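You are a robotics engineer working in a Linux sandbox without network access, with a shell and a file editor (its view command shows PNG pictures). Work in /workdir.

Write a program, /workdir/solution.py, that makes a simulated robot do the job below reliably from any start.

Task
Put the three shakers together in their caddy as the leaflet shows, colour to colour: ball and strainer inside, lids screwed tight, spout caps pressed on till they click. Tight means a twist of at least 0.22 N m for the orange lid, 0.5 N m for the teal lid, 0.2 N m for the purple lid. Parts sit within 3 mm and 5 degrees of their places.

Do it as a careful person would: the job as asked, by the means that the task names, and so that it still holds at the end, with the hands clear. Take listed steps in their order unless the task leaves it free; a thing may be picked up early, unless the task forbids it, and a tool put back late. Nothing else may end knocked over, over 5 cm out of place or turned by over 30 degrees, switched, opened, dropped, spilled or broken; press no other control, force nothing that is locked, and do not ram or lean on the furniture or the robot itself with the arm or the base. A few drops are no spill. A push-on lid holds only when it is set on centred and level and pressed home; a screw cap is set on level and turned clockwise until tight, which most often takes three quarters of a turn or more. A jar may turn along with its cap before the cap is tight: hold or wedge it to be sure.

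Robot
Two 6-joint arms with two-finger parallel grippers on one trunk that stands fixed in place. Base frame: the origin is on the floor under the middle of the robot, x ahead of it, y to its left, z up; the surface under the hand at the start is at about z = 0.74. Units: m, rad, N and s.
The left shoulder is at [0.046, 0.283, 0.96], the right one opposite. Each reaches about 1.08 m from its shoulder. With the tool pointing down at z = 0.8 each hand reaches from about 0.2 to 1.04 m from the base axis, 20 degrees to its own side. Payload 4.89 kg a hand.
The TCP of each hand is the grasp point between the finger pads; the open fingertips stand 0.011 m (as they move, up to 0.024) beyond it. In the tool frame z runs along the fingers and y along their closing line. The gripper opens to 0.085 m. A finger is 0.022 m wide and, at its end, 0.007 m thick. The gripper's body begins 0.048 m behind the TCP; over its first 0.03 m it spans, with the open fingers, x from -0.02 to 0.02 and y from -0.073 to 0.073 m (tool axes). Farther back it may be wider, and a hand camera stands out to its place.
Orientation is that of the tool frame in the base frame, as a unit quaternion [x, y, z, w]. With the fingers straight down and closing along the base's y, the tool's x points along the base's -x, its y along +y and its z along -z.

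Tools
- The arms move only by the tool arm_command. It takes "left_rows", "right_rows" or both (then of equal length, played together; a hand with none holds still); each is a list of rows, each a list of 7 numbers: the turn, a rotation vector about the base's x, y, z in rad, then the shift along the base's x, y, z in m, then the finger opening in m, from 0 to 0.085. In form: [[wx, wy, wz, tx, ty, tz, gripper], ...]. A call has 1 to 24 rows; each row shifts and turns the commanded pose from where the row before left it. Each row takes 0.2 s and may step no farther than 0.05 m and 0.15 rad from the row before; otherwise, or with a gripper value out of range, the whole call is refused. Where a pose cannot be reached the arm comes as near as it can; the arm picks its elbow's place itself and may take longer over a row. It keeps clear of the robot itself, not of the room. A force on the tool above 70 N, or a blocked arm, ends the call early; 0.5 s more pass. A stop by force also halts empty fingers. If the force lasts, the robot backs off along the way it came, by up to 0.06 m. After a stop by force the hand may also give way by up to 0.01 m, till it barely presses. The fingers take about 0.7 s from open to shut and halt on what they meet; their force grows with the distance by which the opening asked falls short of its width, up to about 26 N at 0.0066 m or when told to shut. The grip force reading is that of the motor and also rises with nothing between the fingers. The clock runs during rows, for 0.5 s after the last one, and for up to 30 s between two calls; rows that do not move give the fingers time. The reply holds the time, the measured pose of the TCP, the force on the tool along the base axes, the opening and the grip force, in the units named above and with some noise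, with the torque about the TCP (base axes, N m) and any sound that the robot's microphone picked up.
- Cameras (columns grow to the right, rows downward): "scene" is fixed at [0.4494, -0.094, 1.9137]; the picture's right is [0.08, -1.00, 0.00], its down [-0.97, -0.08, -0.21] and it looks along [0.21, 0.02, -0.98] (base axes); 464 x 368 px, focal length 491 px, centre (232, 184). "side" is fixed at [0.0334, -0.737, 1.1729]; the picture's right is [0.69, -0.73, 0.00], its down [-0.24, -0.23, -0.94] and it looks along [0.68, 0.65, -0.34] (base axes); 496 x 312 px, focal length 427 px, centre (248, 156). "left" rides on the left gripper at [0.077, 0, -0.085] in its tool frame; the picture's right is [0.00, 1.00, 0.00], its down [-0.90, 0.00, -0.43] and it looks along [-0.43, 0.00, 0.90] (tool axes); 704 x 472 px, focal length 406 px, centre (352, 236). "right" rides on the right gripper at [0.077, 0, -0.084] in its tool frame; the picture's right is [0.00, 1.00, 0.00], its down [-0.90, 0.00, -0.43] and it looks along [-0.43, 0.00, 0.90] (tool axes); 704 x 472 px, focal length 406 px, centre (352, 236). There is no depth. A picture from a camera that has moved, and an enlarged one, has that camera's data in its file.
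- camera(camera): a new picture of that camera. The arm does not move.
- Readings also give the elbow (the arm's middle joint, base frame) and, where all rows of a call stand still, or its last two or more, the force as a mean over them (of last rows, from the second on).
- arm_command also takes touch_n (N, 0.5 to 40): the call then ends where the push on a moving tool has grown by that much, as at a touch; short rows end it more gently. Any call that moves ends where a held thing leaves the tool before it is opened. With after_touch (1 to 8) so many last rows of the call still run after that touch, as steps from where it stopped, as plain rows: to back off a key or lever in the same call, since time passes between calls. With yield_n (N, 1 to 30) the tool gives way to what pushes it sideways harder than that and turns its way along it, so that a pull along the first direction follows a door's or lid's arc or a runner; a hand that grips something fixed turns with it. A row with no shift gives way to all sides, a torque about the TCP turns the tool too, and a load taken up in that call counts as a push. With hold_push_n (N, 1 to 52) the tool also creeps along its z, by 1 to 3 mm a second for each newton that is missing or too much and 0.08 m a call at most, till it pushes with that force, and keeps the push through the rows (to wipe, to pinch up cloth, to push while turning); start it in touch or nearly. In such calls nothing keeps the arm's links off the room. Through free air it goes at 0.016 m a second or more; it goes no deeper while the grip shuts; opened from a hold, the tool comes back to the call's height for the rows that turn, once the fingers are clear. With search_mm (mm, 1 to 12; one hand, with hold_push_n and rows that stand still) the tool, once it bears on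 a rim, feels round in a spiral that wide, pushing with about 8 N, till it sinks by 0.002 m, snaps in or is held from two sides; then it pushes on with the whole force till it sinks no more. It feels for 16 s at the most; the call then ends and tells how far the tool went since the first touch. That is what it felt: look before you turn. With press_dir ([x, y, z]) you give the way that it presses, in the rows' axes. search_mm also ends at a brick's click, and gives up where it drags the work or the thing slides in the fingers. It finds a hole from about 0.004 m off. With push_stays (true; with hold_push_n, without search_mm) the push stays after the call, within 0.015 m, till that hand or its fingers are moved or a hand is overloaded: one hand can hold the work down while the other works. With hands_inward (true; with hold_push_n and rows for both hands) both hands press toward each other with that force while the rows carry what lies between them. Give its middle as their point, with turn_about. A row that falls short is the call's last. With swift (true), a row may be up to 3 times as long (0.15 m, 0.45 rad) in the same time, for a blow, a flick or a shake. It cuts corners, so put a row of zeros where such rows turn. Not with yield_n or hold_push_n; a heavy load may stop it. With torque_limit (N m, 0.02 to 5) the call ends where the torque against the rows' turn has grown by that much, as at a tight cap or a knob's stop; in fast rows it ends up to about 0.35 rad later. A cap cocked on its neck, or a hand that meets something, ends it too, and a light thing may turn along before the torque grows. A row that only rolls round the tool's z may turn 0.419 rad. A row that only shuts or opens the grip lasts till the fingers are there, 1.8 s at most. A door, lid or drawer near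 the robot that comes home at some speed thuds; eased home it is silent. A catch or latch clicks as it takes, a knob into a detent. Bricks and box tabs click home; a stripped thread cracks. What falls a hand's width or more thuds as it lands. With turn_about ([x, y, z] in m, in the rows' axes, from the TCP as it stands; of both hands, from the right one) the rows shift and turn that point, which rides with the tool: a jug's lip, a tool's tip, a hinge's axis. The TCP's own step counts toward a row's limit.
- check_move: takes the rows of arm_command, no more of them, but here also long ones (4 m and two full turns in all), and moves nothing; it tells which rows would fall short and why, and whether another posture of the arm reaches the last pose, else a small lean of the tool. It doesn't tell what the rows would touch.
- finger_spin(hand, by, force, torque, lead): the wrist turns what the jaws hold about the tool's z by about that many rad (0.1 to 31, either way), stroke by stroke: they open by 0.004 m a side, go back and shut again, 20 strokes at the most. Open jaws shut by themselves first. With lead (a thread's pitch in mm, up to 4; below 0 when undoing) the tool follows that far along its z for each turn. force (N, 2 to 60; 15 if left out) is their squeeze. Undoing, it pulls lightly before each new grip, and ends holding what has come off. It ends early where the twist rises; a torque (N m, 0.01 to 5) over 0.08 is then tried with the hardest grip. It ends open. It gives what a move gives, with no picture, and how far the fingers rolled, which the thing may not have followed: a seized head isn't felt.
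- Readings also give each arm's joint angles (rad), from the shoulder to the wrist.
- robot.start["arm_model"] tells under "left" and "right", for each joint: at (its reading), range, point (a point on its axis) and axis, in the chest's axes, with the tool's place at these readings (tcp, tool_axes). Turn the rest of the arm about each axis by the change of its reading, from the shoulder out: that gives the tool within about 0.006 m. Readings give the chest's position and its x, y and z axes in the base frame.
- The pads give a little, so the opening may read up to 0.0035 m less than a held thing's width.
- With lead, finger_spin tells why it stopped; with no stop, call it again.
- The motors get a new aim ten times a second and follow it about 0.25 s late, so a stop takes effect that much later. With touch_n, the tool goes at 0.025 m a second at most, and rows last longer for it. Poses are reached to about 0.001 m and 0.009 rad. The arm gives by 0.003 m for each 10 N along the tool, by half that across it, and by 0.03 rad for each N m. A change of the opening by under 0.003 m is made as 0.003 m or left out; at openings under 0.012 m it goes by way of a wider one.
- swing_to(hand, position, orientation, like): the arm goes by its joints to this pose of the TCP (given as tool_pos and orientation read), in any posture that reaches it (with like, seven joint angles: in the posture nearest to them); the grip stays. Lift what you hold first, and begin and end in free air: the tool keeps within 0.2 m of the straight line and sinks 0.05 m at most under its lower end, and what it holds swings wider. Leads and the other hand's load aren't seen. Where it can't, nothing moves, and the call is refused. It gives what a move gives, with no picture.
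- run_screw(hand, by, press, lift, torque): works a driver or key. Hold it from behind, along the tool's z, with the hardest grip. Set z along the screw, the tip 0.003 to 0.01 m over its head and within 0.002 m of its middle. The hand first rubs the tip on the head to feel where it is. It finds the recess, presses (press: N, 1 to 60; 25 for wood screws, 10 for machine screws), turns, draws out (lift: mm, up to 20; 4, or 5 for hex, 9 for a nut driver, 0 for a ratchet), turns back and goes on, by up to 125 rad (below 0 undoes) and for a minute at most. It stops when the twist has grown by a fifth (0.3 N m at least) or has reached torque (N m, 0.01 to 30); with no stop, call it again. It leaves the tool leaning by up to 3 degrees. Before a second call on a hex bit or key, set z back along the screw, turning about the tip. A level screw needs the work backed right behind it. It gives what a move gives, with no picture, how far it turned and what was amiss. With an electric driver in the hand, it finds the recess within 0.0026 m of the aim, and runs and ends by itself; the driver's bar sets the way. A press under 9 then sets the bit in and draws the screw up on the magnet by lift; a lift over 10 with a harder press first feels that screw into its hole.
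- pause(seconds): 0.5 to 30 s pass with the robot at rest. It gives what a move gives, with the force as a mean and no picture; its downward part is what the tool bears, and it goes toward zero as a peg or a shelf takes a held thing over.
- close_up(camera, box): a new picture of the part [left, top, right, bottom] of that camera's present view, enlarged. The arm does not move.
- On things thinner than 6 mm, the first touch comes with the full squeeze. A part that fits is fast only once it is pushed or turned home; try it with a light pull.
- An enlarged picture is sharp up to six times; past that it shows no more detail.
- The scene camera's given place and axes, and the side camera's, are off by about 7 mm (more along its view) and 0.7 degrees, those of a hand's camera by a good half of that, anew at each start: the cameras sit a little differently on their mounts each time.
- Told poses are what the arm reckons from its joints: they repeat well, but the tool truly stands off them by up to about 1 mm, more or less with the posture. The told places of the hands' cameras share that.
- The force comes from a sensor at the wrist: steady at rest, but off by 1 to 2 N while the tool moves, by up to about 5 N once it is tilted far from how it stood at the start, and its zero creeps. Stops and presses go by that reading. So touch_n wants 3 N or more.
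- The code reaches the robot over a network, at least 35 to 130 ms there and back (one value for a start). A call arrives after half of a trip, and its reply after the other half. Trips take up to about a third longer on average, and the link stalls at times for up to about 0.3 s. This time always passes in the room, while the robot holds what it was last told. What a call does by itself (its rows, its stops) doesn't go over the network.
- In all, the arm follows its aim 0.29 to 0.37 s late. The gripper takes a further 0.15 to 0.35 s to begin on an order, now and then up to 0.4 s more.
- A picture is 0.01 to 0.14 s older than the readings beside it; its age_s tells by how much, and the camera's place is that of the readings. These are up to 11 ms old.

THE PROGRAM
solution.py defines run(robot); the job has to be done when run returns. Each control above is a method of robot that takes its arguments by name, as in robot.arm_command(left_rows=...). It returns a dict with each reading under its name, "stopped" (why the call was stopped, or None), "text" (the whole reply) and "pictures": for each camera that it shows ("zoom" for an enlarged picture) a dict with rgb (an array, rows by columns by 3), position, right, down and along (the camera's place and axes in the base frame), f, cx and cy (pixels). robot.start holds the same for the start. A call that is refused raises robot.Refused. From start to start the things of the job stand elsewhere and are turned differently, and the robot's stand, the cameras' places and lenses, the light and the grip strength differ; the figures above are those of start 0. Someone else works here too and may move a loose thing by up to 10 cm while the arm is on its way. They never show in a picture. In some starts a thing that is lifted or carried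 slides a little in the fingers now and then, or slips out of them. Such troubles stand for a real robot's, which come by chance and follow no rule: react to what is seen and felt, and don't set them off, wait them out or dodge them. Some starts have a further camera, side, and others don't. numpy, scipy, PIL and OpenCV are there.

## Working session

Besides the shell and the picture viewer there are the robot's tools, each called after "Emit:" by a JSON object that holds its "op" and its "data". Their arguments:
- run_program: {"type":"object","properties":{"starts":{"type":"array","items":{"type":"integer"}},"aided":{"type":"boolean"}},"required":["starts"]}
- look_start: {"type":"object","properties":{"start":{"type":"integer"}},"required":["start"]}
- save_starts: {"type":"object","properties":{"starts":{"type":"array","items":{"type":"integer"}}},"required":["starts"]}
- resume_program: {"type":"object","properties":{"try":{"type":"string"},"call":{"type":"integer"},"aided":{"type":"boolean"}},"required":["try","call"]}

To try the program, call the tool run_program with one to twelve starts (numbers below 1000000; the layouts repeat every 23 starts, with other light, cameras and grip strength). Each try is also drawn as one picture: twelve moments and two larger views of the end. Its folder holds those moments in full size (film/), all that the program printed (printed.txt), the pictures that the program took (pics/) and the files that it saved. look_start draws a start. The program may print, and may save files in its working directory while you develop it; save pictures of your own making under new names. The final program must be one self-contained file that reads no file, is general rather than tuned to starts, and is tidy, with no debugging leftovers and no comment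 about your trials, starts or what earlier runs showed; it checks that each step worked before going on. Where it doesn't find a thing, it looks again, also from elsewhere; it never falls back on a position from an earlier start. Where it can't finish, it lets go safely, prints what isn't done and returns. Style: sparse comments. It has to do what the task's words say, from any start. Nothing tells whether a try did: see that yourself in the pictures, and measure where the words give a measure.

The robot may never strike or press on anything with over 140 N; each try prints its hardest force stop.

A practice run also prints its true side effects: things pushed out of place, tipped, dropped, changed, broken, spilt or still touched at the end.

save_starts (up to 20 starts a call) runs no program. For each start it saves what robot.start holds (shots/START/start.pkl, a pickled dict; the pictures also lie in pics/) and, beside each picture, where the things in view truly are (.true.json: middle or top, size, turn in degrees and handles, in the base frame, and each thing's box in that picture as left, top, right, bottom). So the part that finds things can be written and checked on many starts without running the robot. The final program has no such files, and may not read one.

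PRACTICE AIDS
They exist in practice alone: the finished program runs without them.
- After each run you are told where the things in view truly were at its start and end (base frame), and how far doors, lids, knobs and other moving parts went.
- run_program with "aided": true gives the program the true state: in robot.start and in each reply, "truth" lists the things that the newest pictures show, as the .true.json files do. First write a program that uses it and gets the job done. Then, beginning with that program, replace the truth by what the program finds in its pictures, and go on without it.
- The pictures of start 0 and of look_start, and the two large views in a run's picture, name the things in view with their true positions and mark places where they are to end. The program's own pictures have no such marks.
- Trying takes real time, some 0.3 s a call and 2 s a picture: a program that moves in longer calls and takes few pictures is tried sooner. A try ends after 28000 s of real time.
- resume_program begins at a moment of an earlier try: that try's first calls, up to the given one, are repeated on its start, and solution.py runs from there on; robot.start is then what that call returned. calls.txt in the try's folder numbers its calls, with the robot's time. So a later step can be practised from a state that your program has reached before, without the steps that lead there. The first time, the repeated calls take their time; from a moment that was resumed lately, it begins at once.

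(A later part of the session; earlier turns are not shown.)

```bash
cd /workdir; sed -n 851,1230p solution.py
```

```text
                best = a[0] + cost + b[0]
                found = np.concatenate([a[1][1:], path[1:-1], b[1][::-1]]), np.r_[a[2][1:], gap[1:-1], b[2][::-1]]
        return found

    def travel(self, arm, goal, alone=True):
        if alone:
            self.park(self.other(arm))
        tight = 0.002, np.linspace(-0.04, 0.04, 5)
        found = self.route(arm, goal) or self.route(arm, goal, *tight)
        if found is None and goal is not arm.rest:
            self.park(arm)
            found = self.route(arm, goal, *tight)
        if found is None:
            raise Trouble(f'there is no free path for the {arm.name} arm')
        path, gap = found
        self.move(arm, path, np.clip(0.05 + 5 * gap, 0.06, 0.16 if arm.held else 0.24))

    def park(self, arm):
        if norm(arm.at[:3, 3] - arm.rest[:3, 3]) > 0.02:
            self.travel(arm, arm.rest, alone=False)

    def withdraw(self, arm, by=0.06):
        self.move(arm, shifted(arm.at, -by * arm.at[:3, 2]))

    def rise(self, arm, by):
        """Lifts the hand by up to so much, as far as the furniture leaves room."""
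        path = line(arm.at, shifted(arm.at, by * UP), 6)
        gap = self.gaps(arm, path, self.room(arm, self.things), arm.width)
        self.move(arm, path[np.minimum.accumulate(gap) > min(gap[0], 0.003) - 0.002], 0.05)

    def viewpoint(self, arm, target, distance, heading, pitch, floor=0.):
        """A free hand pose that aims the camera at the target from about the wished direction (degrees)."""
        swings, dips, backs = combinations([0, 20, -20, 45, -45, 75, -75], [0, 12, -12, 24], [0, 0.05, 0.12])
        R = pointing(np.radians(heading + swings), np.radians(pitch + dips) - CAMERA_TILT)
        along = R @ [-np.sin(CAMERA_TILT), 0, np.cos(CAMERA_TILT)]
        T = pose(R, target - (distance + backs)[:, None] * along - R @ CAMERA_PLACE)
        gap = self.gaps(arm, T, self.room(arm), arm.width if arm.held else OPEN, True)
        eyes = T[:, :3, 3] + R @ CAMERA_PLACE
        blocked = [sum(thing.hides(eye, target[None])[0] for thing in self.besides() if norm((thing.p - target)[:2]) > 0.02) for eye in eyes]
        cost = abs(swings) / 60 + abs(dips) / 30 + 8 * backs + 20 * np.clip(0.04 - gap, 0, None) + blocked
        cost[(gap < 0.012) | (arm.lowest(T) < floor)] = np.inf
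        return T[cost.argmin()] if cost.min() < np.inf else None


# ---------------------------------------------------------------- keeping track

PARTS = ('cup', 'ball', 'strainer', 'lid', 'cap')
PLAIN = {'ball': 'yellow', 'strainer': 'white'}
SURE = 0.55


class Watcher(Mover):
    """Finds the caddy and the loose parts, and notices when they have moved."""

    def __init__(self, robot):
        super().__init__(robot)
        self.absent, self.last_seen = set(), None

    def photo(self, arm):
        return View(self.robot.camera(camera=arm.name)['pictures'][arm.name], arm)

    def look(self, arm, target, distance, heading, pitch, floor=0.):
        goal = self.viewpoint(arm, np.array(target), distance, heading, pitch, floor)
        if goal is None:
            return None
        self.travel(arm, goal)
        if not arm.held:
            self.grip(arm, OPEN)
        return self.photo(arm)

    def looks(self, arm, target, directions, floor=0.):
        """Views of the target from those of the directions (distance, heading, pitch) that the hand can reach."""
        return filter(None, (self.look(arm, target, *direction, floor) for direction in directions))

    def looker(self, arm, kind):
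        """The arm that is to look in this one's stead: a dazzled camera hardly shows what is white or clear."""
        return self.other(arm) if arm.dazzled and kind in ('cup', 'strainer') else arm

    def on_mat(self, x, y):
        return mapped(self.mat, np.array([[x, y, MAT]]))[0]

    def locate_caddy(self, arm):
        """Finds the caddy afresh, taking what stands in a well as centred on it."""
        for shaker, kind in itertools.product(self.shakers.values(), PARTS):
            if kind in shaker:
                shaker[kind].T = pose(p=[*shaker['well'].p[:2], shaker[kind].p[2]])
        group = self.caddy or [Thing('well', colour, pose(p=[0, WELL_SPACING * (1 - i), WELL_HEIGHT])) for i, colour in enumerate(COLOURS)]
        first = self.caddy[1].p if self.shakers else np.array([0.65, 0, MAT])
        for pitch, shift in itertools.product((30, 15), ((0, 0), (0, -0.2), (0, 0.2), (0.12, 0), (-0.15, 0))):
            view = self.look(arm, first + [*shift, 0], 0.45, 0, pitch, OVERHEAD)
            if view and find_caddy(view, group):
                self.shakers = self.shakers or {well.colour: {'well': well} for well in group}
                return view
        raise Trouble('the caddy is not to be seen')

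    def track(self, view, colour, *others):
        """Fits a shaker, or the wells while it has no cup, anew to a view. False if it is not about where it was."""
        shaker = self.shakers[colour]
        group = [shaker[kind] for kind in PARTS if kind in shaker and kind != 'ball'] or self.caddy[:3]
        trial = [thing.at(thing.T) for thing in group]
        share = fit([view], trial, (0.004, 0.004, 1e-4, 1e-4, 1e-4, 0.02), [*others, *self.besides(*group)])
        if share < 0.34 or norm((trial[0].p - shaker['well'].p)[:2]) > 0.005 and 'cup' in shaker:
            return False
        for thing, found in zip(group, trial):
            thing.T = pose(found.T[:3, :3], [*found.p[:2], thing.p[2]])
        return True

    def survey(self):
        views = [self.locate_caddy(self.right)]
        self.mat = pose(p=self.caddy[1].p * [1, 1, 0])
        self.leaflet = shifted(self.mat, 0.15 * AHEAD)
        for arm in (self.right, self.left):
            for _ in range(3):
                sides = list(self.looks(arm, self.caddy[1].p + 0.015 * UP, ((0.27, 0, 45), (0.26, -80, 25), (0.24, 0, 10), (0.26, 80, 25)), OVERHEAD))
                if len(sides) > 2 and calibrate(arm, sides, self.caddy) > 0.4:
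                    break
                arm.mount = np.zeros(6)
                self.locate_caddy(arm)
            else:
                raise Trouble(f'the {arm.name} camera cannot be checked against the caddy')
            for x in (0.2, -0.09):
                views += self.looks(arm, self.on_mat(x, 0.3 * arm.side), [(0.43, 0, 36)], OVERHEAD)
        views[0].place()
        self.mat = find_mat(views, self.mat)
        self.leaflet = find_leaflet(views, self.mat @ pose(p=0.16 * AHEAD))
        for view in views:
            self.notice(view)
        return True

    def possible(self, eye, p):
        """Whether a thing could lie at p and be seen from the eye: on the table, and not behind the leaflet."""
        x, y, z = mapped(np.linalg.inv(self.mat), p[None])[0]
        card = Card(self.leaflet)
        depth, across, _ = mapped(card.inverse, p[None])[0]
        covered = depth > 0 and abs(across) < LEAFLET_SIZE[0] or card.hides(eye, p[None])[0]
        return abs(x + 0.015) < 0.41 and abs(y) < 0.61 and z > TABLE and not covered

    def candidates(self, view, pixels, colour):
        if not any(self.possible(view.eye, view.ground(pixels.mean(0), z)) for z in (0.755, 0.82)):
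            return []
        found = [(overlap, thing) for overlap, thing in guesses(view, pixels, colour) if self.possible(view.eye, thing.p)]
        return [thing for overlap, thing in found[:10] if overlap > max(0.3, found[0][0] - 0.25)]

    def forget(self, thing):
        self.loose = [other for other in self.loose if other is not thing]
        self.last_seen = thing.p

    def mind_caddy(self, view):
        if any(view.cover(well, self.besides()) < 0.3 for well in self.caddy[:3]):
            find_caddy(view, self.caddy)

    def notice(self, view):
        """Brings the caddy and the loose things up to date with a view."""
        self.mind_caddy(view)
        covers = {thing: view.cover(thing, self.besides()) for thing in self.loose}
        for thing in [thing for thing in covers if covers[thing] < 0.15]:
            self.forget(thing)
        doubtful = [thing for thing in self.loose if covers[thing] < 0.55]
        for colour in KINDS:
            for pixels in view.patches(colour, [thing for thing in self.things if thing not in doubtful]):
                candidates = self.candidates(view, pixels, colour)
                thing = candidates and identify([view], candidates, self.besides(*doubtful))
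                if not thing or thing.share < SURE + 0.05 * (colour == 'white') or thing.score < 4 or not self.possible(view.eye, thing.p):
                    continue
                if any(norm(thing.p - other.p) < 0.022 or colour in COLOURS and thing.like(other) and other in self.caddy
                       for other in self.things if other not in doubtful):
                    continue
                old = next((other for other in doubtful if other.colour == colour and norm(thing.p - other.p) < 0.04
                            or colour in COLOURS and thing.like(other)), None)
                if old:
                    doubtful.remove(old)
                    old.kind, old.shape, old.T = thing.kind, thing.shape, thing.T
                else:
                    thing.seen_from = view.eye
                    self.loose = [other for other in self.loose if not thing.explains(other)] + [thing]

    def missing(self):
        """The parts, as kind, colour and number, that are neither in place nor known to lie anywhere."""
        wanted = [(kind, PLAIN.get(kind, colour)) for kind in PARTS for colour in COLOURS]
        have = [(thing.kind, thing.colour) for thing in self.things]
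        return {(*part, n) for part in wanted for n in range(wanted.count(part) - have.count(part))}

    def search(self):
        """Looks over the table until every part is known, first where a thing was last seen, or else at the ends."""
        places = [(x, y) for x in (-0.3, -0.15, -0.02, 0.11, 0.27) for y in (-0.46, -0.24, 0, 0.24, 0.46) if x < 0.2 or y]
        places.sort(key=lambda place: (-abs(place[1]), place[1]) if self.last_seen is None else norm(self.on_mat(*place) - self.last_seen))
        for (swing, pitch), (x, y) in itertools.product(((0, 20), (-70, 30)), places):
            if self.missing() <= self.absent:
                break
            nearer = self.left if y > 0 else self.right
            for arm in self.arms:
                if any(self.looker(nearer, part[0]) is arm for part in self.missing() - self.absent):
                    for view in self.looks(arm, self.on_mat(x, y), [(0.34, swing * nearer.side, pitch)], OVERHEAD):
                        self.notice(view)
        self.absent = self.missing()

    def study(self, arm, thing):
        """Looks at a loose thing from several sides until its pose is sure, and gives the views."""
        views, kind, distance = [], thing.kind, 0.21 + thing.shape.half
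        for view in self.looks(arm, thing.p, [(distance, *way) for way in ((45, 40), (-45, 40), (0, 20), (100, 40), (-100, 40), (0, 55))]):
            self.notice(view)
            if thing not in self.loose or thing.kind != kind:
                raise Trouble(f'the {thing.colour} {kind} is not where it was')
            views.append(view)
            if len(views) < 2:
                continue
            patches = view.patches(thing.colour, [other for other in self.things if other is not thing])
            rivals = [rival for pixels in patches for rival in self.candidates(view, pixels, thing.colour) if norm(rival.p - thing.p) < 0.04]
            best = identify(views, [thing.at(thing.T), *rivals], self.besides(thing))
            if best.share < SURE + 0.05:
                best = identify(views, [best, *(best.at(frame(best.p, axis)) for axis in STANCES[best.kind])], self.besides(thing))
            thing.share = best.share * best.like(thing)
            if thing.share > SURE:
                thing.T = best.T
                if best.lead > 5:
                    break
        if len(views) < 2 or thing.share < SURE:
            self.forget(thing)
            raise Trouble(f'what looked like a {thing} is none')
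        self.loose = [other for other in self.loose if other is thing or norm(other.p - thing.p) > 0.02]
        for other in self.loose:
            if other is not thing and norm(other.p - thing.p) < 0.12:
                self.refine(views, other)
        return views

    def refine(self, views, thing):
        """Fits a resting thing anew, if the views bear it out; one that stands about level is taken as level."""
        trial, others = thing.at(thing.T), self.besides(thing)
        if fit(views, [trial], (0.004, 0.004, 0.003, 0.15, 0.15, 0.15), others) < 0.5:
            return False
        if thing.kind == 'ball' or trial.tilt * trial.shape.radius < 0.0012:
            trial.T = pose(p=trial.p)
            fit(views, [trial], (0.004, 0.004, 0.003, 1e-4, 1e-4, 1e-4), others, (2.5, 2))
        thing.T = trial.T
        return True

    def examine(self, arm, view):
        """Measures how the held thing sits between the fingers, and gives it in the room's frame."""
        trials = [arm.held.at(arm.at @ shifted(arm.held.T, 0.004 * slide * UP)) for slide in (0, 0, -1, 1, -2, 2, -3, 3)]
        for trial in trials:
            reaches = (30, 16, 8, 4, 2.5, 2) if trial is trials[0] else (8, 4, 2.5, 2)
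            fit([view], [trial], (0.003, 0.0007, 0.003, 0.02, 0.1, 0.02), (), reaches, arm.at[:3, :3])
        thing = max(trials, key=lambda trial: trial.share)
        if thing.share < 0.3:
            raise Trouble(f'the {thing} is not seen well in the hand')
        if thing.kind == 'ball':
            thing.T = frame(thing.p, -arm.at[:3, 2])
        arm.held.T = np.linalg.inv(arm.at) @ thing.T
        return thing


# ---------------------------------------------------------------- handling

# Ways to hold a part: its width there, the middle of that stretch along its axis, how far past that middle the
# fingertips may go, how far they pass the axis, the largest angle between tool and axis (degrees), and a cost.
GRIPS = {
    'cup': [(0.053, 0, -0.023, 0.012, 180, 0), (0.052, 0, -0.034, 0.006, 180, 0.4), (0.053, 0, 0.005, 0.01, 180, 0.6)],
    'ball': [(0.0296, 0, 0.009, 0.009, 50, 0), (0.0296, 0, 0.005, 0.005, 50, 0.4)],
    'strainer': [(0.0127, 0.005, 0.004, 0.004, 30, 0), (0.053, -0.002, 0.01, 0.007, 180, 0.6), (0.053, -0.002, 0.006, 0.004, 180, 0.9)],
    'lid': [(0.0606, -0.007, 0.0085, 0.009, 180, 0), (0.0606, -0.007, 0.004, 0.005, 180, 0.4)],
    'cap': [(0.0255, 0, 0.0055, 0.006, 180, 0), (0.0255, 0, 0.0055, 0.002, 180, 0.2), (0.0255, 0, 0.003, 0.002, 180, 0.5)]}
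STRAIGHT, LEANS = np.radians(22), np.radians([-58, 45])
TOPPLE = {'cup': 0.03, 'ball': np.pi, 'strainer': 0.85, 'lid': 0.85, 'cap': 0.3}
SLUMP = {'cup': np.pi / 2, 'ball': 0, 'strainer': 2.6, 'lid': 2.58, 'cap': np.pi / 2}
HOVER = 0.07


def upright(R, held, p):
    """The tool pose, nearest to the axes R, that has the held thing upright at p."""
    R = frame(np.zeros(3), R @ held.axis)[:3, :3].T @ R
    return pose(R, p - R @ held.p)


def about(T, p, angles):
    """T turned about the vertical through p."""
    return pose(turn(np.multiply.outer(angles, UP)), p) @ shifted(T, -p)


def crowding(gap):
    return np.where(gap > 0.001, 40 * np.clip(0.015 - gap, 0, None) + 400 * np.clip(0.005 - gap, 0, None), np.inf)


class Handler(Watcher):
    """Picks parts up however they lie, and stands them upright if need be."""

    def plan_grasp(self, arm, thing, near=None, at=None):
        """The best grasp of the thing, were it at that pose: cost, tool pose, opening and width.
        With near, only grasps that are turned about like that tool pose count."""
        room, thing = self.room(arm, [thing]), thing if at is None else thing.at(at)
        base = frame(thing.p, thing.axis)
        leans = np.radians([0, *(k * a for a in (10, 20, 30, 40, 50, 60, 75, 90, 105, 120, 135, 150, 165) for k in (1, -1)), 180])
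        lean, heading = combinations(leans, np.radians(np.arange(0, 360, 10)) + np.arctan2(*thing.axis[1::-1]))
        R = base[:3, :3] @ pointing(heading, lean)
        slope = angle(R[:, :, 2], -UP)
        tilt = np.maximum(lean - LEANS[1], LEANS[0] - lean).clip(0)
        again = (tilt + np.where(tilt < TOPPLE[thing.kind], 3, 5.5)) * (abs(lean) > STRAIGHT) * (thing.kind != 'ball')
        outward = np.arctan2(*(thing.p - arm.base)[1::-1])
        effort = again + 1.2 * np.minimum(abs(lean), 1) + 0.4 * slope + 0.15 * angle(R[:, :, 1], turn(outward * UP) @ LEFT)
        effort += arm.wariness(R, thing.p)
        allowed = (slope < 1.08) & (True if near is None else (R * near[:3, :3]).sum((1, 2)) > 2.85)
        best = np.inf, None, None, None
        for (width, middle, past, over, steepest, extra), (play, tight) in itertools.product(GRIPS[thing.kind], ((0.016, 0), (0.007, 0.4))):
            order = np.argsort(effort)
            order = order[(allowed & (abs(lean) <= np.radians(steepest) + 1e-6))[order]]
            for i in np.array_split(order, 1 + len(order) // 40):
                if not len(i) or effort[i[0]] + extra + tight > best[0]:
                    break
                along = middle + np.where(abs(lean[i]) < 1.6, 1, -1) * (over * abs(np.cos(lean[i])) + 0.011 * abs(np.sin(lean[i])) - past)
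                T = pose(R[i], thing.p + np.outer(along, thing.axis) + (over - fingertip(width)) * R[i, :, 2])
                coming = np.array([shifted(T, -back * R[i, :, 2]) for back in (0, 0.02, 0.045, HOVER)])
                going = np.array([shifted(T, up * UP) for up in (0, 0.03, 0.06)])
                gap = np.minimum(self.gaps(arm, coming, room, width + play).min(0), self.gaps(arm, going, room, width).min(0))
                cost = effort[i] + extra + tight + crowding(gap) + 3 * np.clip(0.25 - arm.inverse(T)[1], 0, None)
                if cost.min() < best[0]:
                    best = cost.min(), T[cost.argmin()], width + play, width
        return best

    def nudge(self, arm, thing):
        """Rolls or drags a hemmed-in thing toward more room, under the shut fingertips."""
        ways = directions(90, 12) if thing.tilt < 0.8 else [k * unit(np.cross(UP, thing.axis)) for k in (1, -1)]
        way = min(ways, key=lambda way: sum(min(self.plan_grasp(arm, thing, at=shifted(thing.T, by * way))[0], 30) for by in (0.025, 0.05)))
        along, back, heading, lean = combinations([0, -0.03, 0.03] if thing.kind == 'cup' else [0], [0.4, 0.2, 0],
                                                  np.radians(np.arange(0, 360, 15)), np.radians(np.arange(-60, 61, 15)))
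        R, reach = pointing(heading, lean), 0.009 if thing.kind in ('lid', 'strainer') else thing.shape.radius
        height = 1 / max(abs(np.cos(thing.tilt)) / thing.shape.half, np.sin(thing.tilt) / thing.shape.radius)
        top = thing.p + UP * height + np.outer(along, thing.axis * [1, 1, 0]) - np.outer(back * reach, way)
        T = pose(R, top - fingertip(0) * R[:, :, 2] - 0.01 * np.sign(lean)[:, None] * R[:, :, 0])
        strokes = np.outer(0.02 + 0.05 * back, way)
        poses = np.array([shifted(T, d) for d in (0.015 * UP - 0.05 * R[:, :, 2], 0.015 * UP, -0.004 * UP, strokes)])
        cost = crowding(self.gaps(arm, poses, self.room(arm, [thing]), 0).min(0)) + abs(lean) + 10 * abs(along) - 3 * back
        if cost.min() < np.inf:
            i = cost.argmin()
            self.grip(arm, 0)
            self.travel(arm, poses[0, i])
            self.move(arm, poses[1, i])
            self.feel(arm, shifted(T[i], -0.006 * UP), 3, 0.015)
            self.command(arm, np.tile([0, 0, 0, *strokes[i] / 24], (24, 1)), hold_push_n=3, press_dir=[0, 0, -1])
            thing.T = shifted(thing.T, strokes[i] / 2)
            self.move(arm, shifted(arm.at, 0.015 * UP), 0.04)
            self.withdraw(arm, 0.05)

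    def pick(self, arm, thing):
        views = self.study(self.looker(arm, thing.kind), thing)
        self.refine(views, thing)
        _, T, opening, width = self.plan_grasp(arm, thing)
        if T is None:
            if self.plan_grasp(self.other(arm), thing)[1] is None:
                self.nudge(arm, thing)
            raise Trouble(f'there is no room to grasp the {thing}')
        self.grip(arm, opening)
        self.travel(arm, shifted(T, -HOVER * T[:3, 2]))
        view = self.photo(arm)
        self.notice(view)
        if thing not in self.loose or not self.refine([*views, view], thing):
            raise Trouble(f'the {thing} has moved')
        _, T, opening, width = self.plan_grasp(arm, thing, T)
        if T is None:
            raise Trouble(f'there is no room to grasp the {thing}')
        self.grip(arm, opening)
        self.move(arm, shifted(T, -(HOVER - 0.015) * T[:3, 2]))
        if self.feel(arm, T, 6) and norm(arm.at[:3, 3] - T[:3, 3]) > 0.003:
            arm.misses.append(T)
            self.withdraw(arm)
            raise Trouble(f'the fingers do not get to the {thing}')
        self.grip(arm, 0)
        if not -0.012 < arm.width - width < 0.004:
            arm.misses.append(T)
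            self.grip(arm, opening)
            self.withdraw(arm)
            raise Trouble(f'the fingers missed the {thing}')
        self.forget(thing)
        local = np.linalg.inv(arm.at) @ thing.T
        arm.held = thing.at(frame(local[:3, 3] * [1, 0, 1], unit(local[:3, 2] * [1, 0, 1])))
        self.move(arm, [shifted(arm.at, up * UP) for up in (0.01, 0.06)], np.array([0.04, 0.1]))

    def release(self, arm, play=0.012):
        arm.held = None
        self.grip(arm, arm.width + play)
        self.withdraw(arm, 0.05)
```

```bash
cd /workdir; sed -n 1231,1562p solution.py
```

```text
    def set_down(self, arm):
        """Sets the held thing on a free spot: upright if the hand can lean that far, else ready to be stood up."""
        held, room = arm.held, self.room(arm)
        lean = np.arctan2(-held.axis[0], -held.axis[2])
        stances = [(abs(tilt), tilt) for tilt in (lean - np.clip(lean, *(LEANS * k)) for k in (1, 0.85, 0.6)) if abs(tilt) < TOPPLE[held.kind]]
        stances += [(3, tilt) for tilt in SLUMP[held.kind] * np.array([1, -1])] + [(6, lean)]
        places = [(x, y, MAT) for x in (-0.07, 0.06) for y in (-0.36, -0.28, -0.21, 0.21, 0.28, 0.36)]
        places += [(x, y, TABLE) for x in (-0.21, -0.27) for y in np.linspace(-0.42, 0.42, 9)]
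        places = mapped(self.mat, np.array(places))
        free = Room(furniture(None, None)[0], [solid for thing in self.things for solid in thing.solids()], (np.zeros((1, 3)), 0))
        space = free.clearance(places[:, None] + 0.04 * UP, np.zeros(1)) - np.hypot(held.shape.radius, held.shape.half)
        places, space, options = places[space > 0.01], space[space > 0.01], []
        remote = norm(places - arm.at[:3, 3]) + 15 * np.clip(0.06 - space, 0, None) + ~self.other(arm).reaches(places + 0.08 * UP)
        hand = hand_balls(arm.width)
        for effort, tilt in stances:
            R = pointing(np.radians(np.arange(0, 360, 20)), np.array((lean - tilt + np.pi) % (2 * np.pi) - np.pi))
            tips = (hand[:, 3] - (hand[:, :3] - held.p) @ R[0, 2]).max()
            T = pose(R, places[:, None] + UP * max(held.shape.below(R[0] @ held.axis), min(tips, 0.03) + 0.001) - R @ held.p).reshape(-1, 4, 4)
            leaving = np.array([T, shifted(T, -0.05 * T[:, :3, 2])])
            gap = np.minimum(self.gaps(arm, leaving, room, arm.width + 0.014).min(0), self.gaps(arm, shifted(T, 0.04 * UP), room, arm.width, True))
            cost = effort + crowding(gap) + 3 * np.clip(0.3 - arm.inverse(T)[1], 0, None)
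            cost += np.repeat(remote, len(R))
            options += [(cost[i], effort, T[i]) for i in np.argsort(cost)[:30] if cost[i] < np.inf]
        best = np.inf, None, None
        for cost, effort, T in sorted(options, key=lambda option: option[0]):
            if cost < best[0] and effort > 2:
                cost += min(self.plan_grasp(arm, held, at=T @ held.T)[0], 9) - 4
            if cost < best[0]:
                best = cost, effort, T
        _, effort, T = best
        if T is None:
            raise Trouble(f'there is no room to set the {held} down')
        self.travel(arm, shifted(T, 0.04 * UP))
        self.move(arm, shifted(T, 0.015 * UP))
        self.feel(arm, shifted(T, -0.012 * UP), 3.5, 0.012)
        thing = held.at(arm.at @ held.T)
        if effort < 2:
            thing.T = pose(p=thing.p + UP * (held.shape.half - held.shape.below(thing.axis)))
        self.loose.append(thing)
        self.release(arm, 0.014)


# ---------------------------------------------------------------- the job

# Heights of each part's middle over that of its well: where it begins to enter, where it first rests, and its place.
HEIGHTS = {'cup': (0.07, 0.04, 0.04), 'ball': (0.109, 0.109, 0.004), 'strainer': (0.106, 0.098, 0.098),
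           'lid': (0.12, 0.112, 0.1055), 'cap': (0.137, 0.125, 0.124)}
TIGHT = {'orange': 0.22, 'teal': 0.5, 'purple': 0.2}
STEPS = ('cup', 'ball', 'strainer', 'lid', 'twist', 'cap', 'click')


class Job(Handler):
    def seat(self, colour, kind, stage):
        """Where the part's middle belongs at this stage, centred on what carries it."""
        shaker = self.shakers[colour]
        under = shaker[{'cup': 'well', 'cap': 'lid'}.get(kind, 'cup')]
        return np.r_[under.p[:2], shaker['well'].p[2] + HEIGHTS[kind][stage]]

    def targets(self, arm, thing, colours):
        """Those of the shakers that the thing belongs to and that the arm can bring it to."""
        above = {'cup': 0.03, 'ball': 0, 'strainer': 0.012}.get(thing.kind, 0) * UP
        return [colour for colour in colours if (thing.kind in PLAIN or thing.colour == colour)
                and arm.reaches(self.seat(colour, thing.kind, 1) + above)]

    def hands(self, colour):
        """The arm that works on a shaker from above, and the other."""
        over = self.shakers[colour]['well'].p + (HEIGHTS['lid'][0] + 0.02) * UP
        return (self.right, self.left) if self.right.reaches(over) else (self.left, self.right)

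    def fetch(self, kind, colours):
        """Picks up the handiest loose part of the kind, and gives the arm that holds it."""
        options = [(self.plan_grasp(arm, thing)[0] + 2 * max(0, arm.side * (self.mat[1, 3] - thing.p[1]))
                    + thing.failures + 2 * arm.dazzled + 5 * (not self.targets(arm, thing, colours)), arm, thing)
                   for thing in self.loose if thing.kind == kind and (kind in PLAIN or thing.colour in colours) for arm in self.arms]
        if not options:
            return None
        _, arm, thing = min(options, key=lambda option: (option[0], option[2].failures, norm(option[2].p - option[1].base)))
        thing.failures += 1
        self.pick(arm, thing)
        return arm

    def aim(self, arm, colour):
        """Carries the held part over its shaker, and measures both in one picture."""
        held, shaker = arm.held, self.shakers[colour]
        entry, rest = (self.seat(colour, held.kind, stage) for stage in (0, 1))
        headings = np.radians(np.arange(-120, 121, 15))
        T = about(upright(pointing(0., 0.), held, rest), rest, headings)
        over = shifted(T, entry - rest + 0.03 * UP - 0.035 * unit(T[:, :3, 0] * [1, 1, 0]))
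        leaving = np.array([T, shifted(T, -0.05 * T[:, :3, 2])])
        gap = np.minimum(self.gaps(arm, leaving, self.room(arm, list(shaker.values())), arm.width + 0.012).min(0),
                         self.gaps(arm, over, self.room(arm), arm.width, True))
        cost = crowding(gap) + 0.3 * abs(headings)
        if cost.min() == np.inf:
            raise Trouble(f'there is no room to put the {held} in')
        self.travel(arm, over[cost.argmin()])
        view = self.photo(arm)
        thing = self.examine(arm, view)
        if thing.tilt > STRAIGHT:
            raise Trouble(f'the {held} has turned in the fingers')
        if self.track(view, colour, thing):
            return True
        self.locate_caddy(arm)
        return False

    def lower(self, arm, colour):
        """Lowers the held part into its place, and tells whether it got there."""
        held = arm.held
        entry, rest = (self.seat(colour, held.kind, stage) for stage in (0, 1))
        self.move(arm, [upright(arm.at[:3, :3], held, entry + up * UP) for up in (0.025, 0.012, 0.004)], np.array([0.06, 0.05, 0.03]))
        if held.kind == 'ball':
            tips = arm.at[2, 3] - fingertip(arm.width)
            self.move(arm, shifted(arm.at, UP * (self.shakers[colour]['cup'].p[2] + SHAPES['cup'].half + 0.004 - tips)), 0.03)
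            return True
        self.feel(arm, shifted(arm.at, UP * (rest[2] - entry[2] - 0.008)), 4, 0.015)
        overhang = fingertip(arm.width) - held.p[2] - held.shape.half if held.kind == 'cap' else 0
        if self.clicked or (arm.at @ held.T)[2, 3] < rest[2] + 0.003 + np.clip(overhang, 0, 0.006):
            return True
        self.move(arm, upright(arm.at[:3, :3], held, entry + 0.025 * UP), 0.05)
        return False

    def press(self, arm, force):
        """Presses straight down in small steps until a click or the force is reached, and eases off again."""
        before = arm.force[2]
        for _ in range(14):
            if self.clicked or arm.force[2] - before > force or self.command(arm, [[0, 0, 0, 0, 0, -0.0015]])['stopped']:
                break
        self.command(arm, [[0, 0, 0, 0, 0, 0.00045 * np.clip(arm.force[2] - before, 0, 40)]])

    def confirm(self, arm, colour, kind):
        """Looks whether a part of the kind sits in its place. One that is found askew counts as loose again."""
        shaker, views = self.shakers[colour], []
        shaker.pop(kind, None)
        part = Thing(kind, PLAIN.get(kind, colour), np.eye(4))
        ways = [(0.27, 0, 3)] if kind == 'ball' else [(0.21, heading, 70 if kind in ('lid', 'cap') else 40) for heading in (0, 40, -40)]
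        for view in self.looks(self.looker(arm, kind), self.seat(colour, kind, 2), ways):
            self.mind_caddy(view)
            views.append(view)
            low, high = (self.seat(colour, kind, stage) for stage in (2, 1))
            if kind == 'ball':
                part.T = pose(p=low)
                floor = low + 0.013 * np.array(directions(90, 12) + directions(30, 6))
                seated = view.read(view.mask('yellow'), view.pixels(floor)).mean() > 0.15
            else:
                trials = [part.at(frame((low + high) / 2 + up * UP, axis)) for up in (0, 0.008) for axis in (UP, *directions(14, 4))]
                part = identify(views, trials[:1 if len(views) == 1 else None], self.besides(), SEATED)
                level = part.tilt * max(part.shape.radius, part.shape.half) < 0.0025
                seen = part.share > 0.45 and view.shows_knob(part) if kind == 'strainer' else part.share > 0.5
                seated = seen and level and norm((part.p - low)[:2]) < 0.003 and low[2] - 0.0025 < part.p[2] < high[2] + 0.0025
            if seated:
                part.T = pose(p=[*(low if kind in PLAIN else part.p)[:2], np.clip(part.p[2], low[2], high[2])])
                shaker[kind] = part
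                self.loose = [thing for thing in self.loose if norm(thing.p - part.p) > 0.03 and not (thing.like(part) and kind not in PLAIN)]
                return True
        if part.share > 0.6 and all(norm(thing.p - part.p) > 0.02 for thing in self.loose):
            self.loose.append(part)
        return False

    def add(self, kind, colours):
        """Puts one part of the kind into one of these shakers, or brings it nearer to that. False if none is to be found."""
        self.recover()
        if any(part[0] == kind for part in self.missing()):
            if any([self.confirm(self.hands(colour)[0], colour, kind) for colour in colours]):
                return True
        self.search()
        self.clicked = False
        arm = self.fetch(kind, colours)
        if arm is None:
            self.absent = set()
            return False
        held = arm.held
        targets = self.targets(arm, held, colours)
        if not targets or angle(held.axis, -UP) > STRAIGHT + 0.1 or kind == 'strainer' and arm.width > 0.02:
            self.set_down(arm)
            return True
        colour = max(targets, key=lambda one: norm(self.shakers[one]['well'].p - arm.base))
        if not any(self.aim(arm, colour) and self.lower(arm, colour) for _ in range(4)):
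            raise Trouble(f'the {held} does not go in')
        if kind == 'cap':
            self.press(arm, 24)
        self.release(arm, 0.009 if kind == 'ball' else 0.012)
        self.last_seen = arm.at[:3, 3]
        self.shakers[colour].pop('click', None)
        if kind == 'cap' and self.clicked:
            self.shakers[colour]['click'] = True
        if not self.confirm(arm, colour, kind):
            raise Trouble(f'the {held} does not sit in its place')
        return True

    def centre(self, arm, colour, view):
        """Measures the lid between the open fingers and sets the hand on its axis."""
        lid, cup = (self.shakers[colour][kind] for kind in ('lid', 'cup'))
        trials = {reach: lid.at(lid.T) for reach in (9, 3)}
        for reach, trial in trials.items():
            fit([view], [trial], (0.002, 0.002, 0.004, 0.02, 0.02, 0.02), self.besides(lid), (reach, min(reach, 4), 2.5, 2))
        trial = max(trials.values(), key=lambda trial: trial.share)
        if trial.share < 0.28:
            raise Trouble(f'the {lid} is not where it should be')
        height = max(trial.p[2], self.seat(colour, 'lid', 2)[2] - 0.001)
        lid.T, cup.T = (pose(p=[*trial.p[:2], z]) for z in (height, cup.p[2]))
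        return pose(pointing(np.arctan2(-arm.at[0, 1], arm.at[1, 1]), 0.), lid.p + 0.004 * UP)

    def roll(self, arm, by, **options):
        count = 1 + int(abs(by) / 0.4)
        return self.command(arm, np.tile([0, 0, by / count, 0, 0, 0], (count, 1)), **options)

    def run_down(self, arm, colour):
        """Turns the lid clockwise in long strokes until it is down, or the cup turns along. Ends open round the lid."""
        lid, limit = self.shakers[colour]['lid'], arm.limits[5, 1] - 0.1
        self.grip(arm, 0.071)
        self.travel(arm, pose(pointing(0., 0.), lid.p + 0.06 * UP))
        if self.feel(arm, self.centre(arm, colour, self.photo(arm)), 6):
            raise Trouble(f'the fingers do not get to the {lid}')
        for _ in range(4):
            if lid.p[2] < self.seat(colour, 'lid', 2)[2] + 0.0008:
                break
            self.roll(arm, arm.inverse(arm.at[None])[0][0, 5] * -arm.side + limit)
            self.move(arm, self.centre(arm, colour, self.photo(arm)))
            self.grip(arm, 0)
            stopped = self.roll(arm, -2 * limit, hold_push_n=5, torque_limit=0.3)['stopped']
            self.grip(arm, 0.071)
            self.centre(arm, colour, self.photo(arm))
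            if stopped:
                break
        self.roll(arm, arm.inverse(np.array([arm.at, pose(pointing(0., 0.), arm.at[:3, 3])]))[0][:, 5] @ [-arm.side, arm.side])

    def hold_cup(self, arm, colour):
        """Takes hold of the cup from the front, under the other hand."""
        shaker, cup = self.shakers[colour], self.shakers[colour]['cup']
        heading, lean = combinations(np.radians(np.arange(-30, 31, 5)), np.radians([48, 52, 56]))
        R = pointing(heading + np.arctan2(*shaker['well'].T[1::-1, 0]), lean)
        T = pose(R, cup.p + 0.005 * UP - 0.008 * R[:, :, 2])
        coming = np.array([shifted(T, -back * R[:, :, 2]) for back in (0, 0.03, 0.06, 0.09)])
        cost = crowding(self.gaps(arm, coming, self.room(arm, list(shaker.values())), 0.067).min(0)) + abs(heading) - 2 * lean
        cost += arm.wariness(R, cup.p)
        if cost.min() == np.inf:
            raise Trouble(f'there is no room to hold the {colour} cup')
        self.grip(arm, 0.067)
        self.travel(arm, coming[3, cost.argmin()])
        T, seen = T[cost.argmin()], cup.at(cup.T)
        fit([self.photo(arm)], [seen], (0.004, 0.004, 0.003, 0.02, 0.02, 0.02), self.besides(cup))
        if seen.share < 0.34 or norm(seen.p - cup.p) > 0.008 or self.feel(arm, shifted(T, (seen.p - cup.p) * [1, 1, 0]), 6):
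            arm.misses.append(T)
            raise Trouble(f'the fingers do not get to the {cup}')
        self.grip(arm, 0)
        if abs(arm.width - 2 * cup.shape.radius) > 0.01:
            raise Trouble(f'the fingers missed the {cup}')

    def twist(self, arm, colour):
        """Turns the lid in small steps against the held cup, and gives the highest twist."""
        wanted, most = TIGHT[colour] + 0.38, 0
        for _ in range(12):
            self.roll(arm, 0.45 - np.arctan2(-arm.at[0, 1], arm.at[1, 1]))
            self.move(arm, self.centre(arm, colour, self.photo(arm)))
            idle = arm.moment[2]
            self.grip(arm, 0)
            while most < wanted and np.arctan2(-arm.at[0, 1], arm.at[1, 1]) > -0.45:
                self.check(arm, self.roll(arm, -np.clip((wanted - most) / 14, 0.015, 0.04))['stopped'])
                most = max(most, arm.moment[2] - idle)
            self.roll(arm, 0.03 * most)
            self.grip(arm, 0.071)
            if most > TIGHT[colour] + 0.2:
                break
        return most

    def is_down(self, arm, colour):
        """Looks from the side whether the lid sits as low as it should."""
        lid = self.shakers[colour]['lid']
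        for view in self.looks(arm, lid.p, [(0.21, heading, 70) for heading in (0, 40, -40)]):
            trial = lid.at(lid.T)
            share = fit([view], [trial], (0.004, 0.004, 0.0005, 0.02, 0.02, 0.02), self.besides(lid), axes=view.R)
            if share > 0.28 and abs(trial.p[2] - self.seat(colour, 'lid', 2)[2]) < 0.0025:
                return True
        return False

    def tighten(self, colour):
        (top, side), lid = self.hands(colour), self.shakers[colour]['lid']
        if lid.p[2] > self.seat(colour, 'lid', 2)[2] + 0.002:
            self.run_down(top, colour)
            self.withdraw(top)
        try:
            self.hold_cup(side, colour)
            self.grip(top, 0.071)
            self.travel(top, pose(pointing(0., 0.), lid.p + 0.06 * UP), alone=False)
            try:
                if self.feel(top, self.centre(top, colour, self.photo(top)), 6):
                    raise Trouble(f'the fingers do not get to the {lid}')
                twist = self.twist(top, colour)
            finally:
                self.grip(top, 0.071)
                self.withdraw(top)
                self.park(top)
        finally:
            self.grip(side, 0.067)
            self.withdraw(side, 0.09)
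        if twist < TIGHT[colour] + 0.1 or not self.is_down(side, colour):
            raise Trouble(f'the {lid} is not down and tight')
        self.shakers[colour]['twist'] = twist

    def click(self, colour):
        """Presses a cap home with the shut fingertips."""
        arm, cap = self.hands(colour)[0], self.shakers[colour]['cap']
        top = pose(pointing(0., 0.), cap.p + UP * (cap.shape.half + fingertip(0)))
        self.grip(arm, 0)
        self.travel(arm, shifted(top, 0.02 * UP))
        self.clicked = False
        if self.feel(arm, shifted(top, -0.006 * UP), 4, 0.015):
            self.press(arm, 32)
        self.withdraw(arm, 0.04)
        if not (self.confirm(arm, colour, 'cap') and self.clicked):
            raise Trouble(f'the {cap} has not clicked')
        self.shakers[colour]['click'] = True

    def recover(self):
        """Sets down what a hand still holds, straight below if it gets nowhere else. A cap that has clicked on stays."""
        for arm in self.arms:
            if arm.held:
                self.command(arm, np.zeros((2, 6)))
                if arm.width < 0.006:
                    self.last_seen, arm.held = arm.at[:3, 3], None
                elif self.clicked and arm.held.kind == 'cap':
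                    self.release(arm)
                elif arm.held.failures:
                    self.feel(arm, shifted(arm.at, UP * (TABLE - arm.lowest(arm.at))), 3.5)
                    self.last_seen = arm.at[:3, 3]
                    self.release(arm)
                else:
                    arm.held.failures += 1
                    self.rise(arm, np.clip(OVERHEAD + 0.03 - arm.lowest(arm.at), 0, 0.06))
                    self.set_down(arm)

    def attempt(self, action, *arguments):
        """Runs a step. If it fails in any way, says why and empties the hands."""
```

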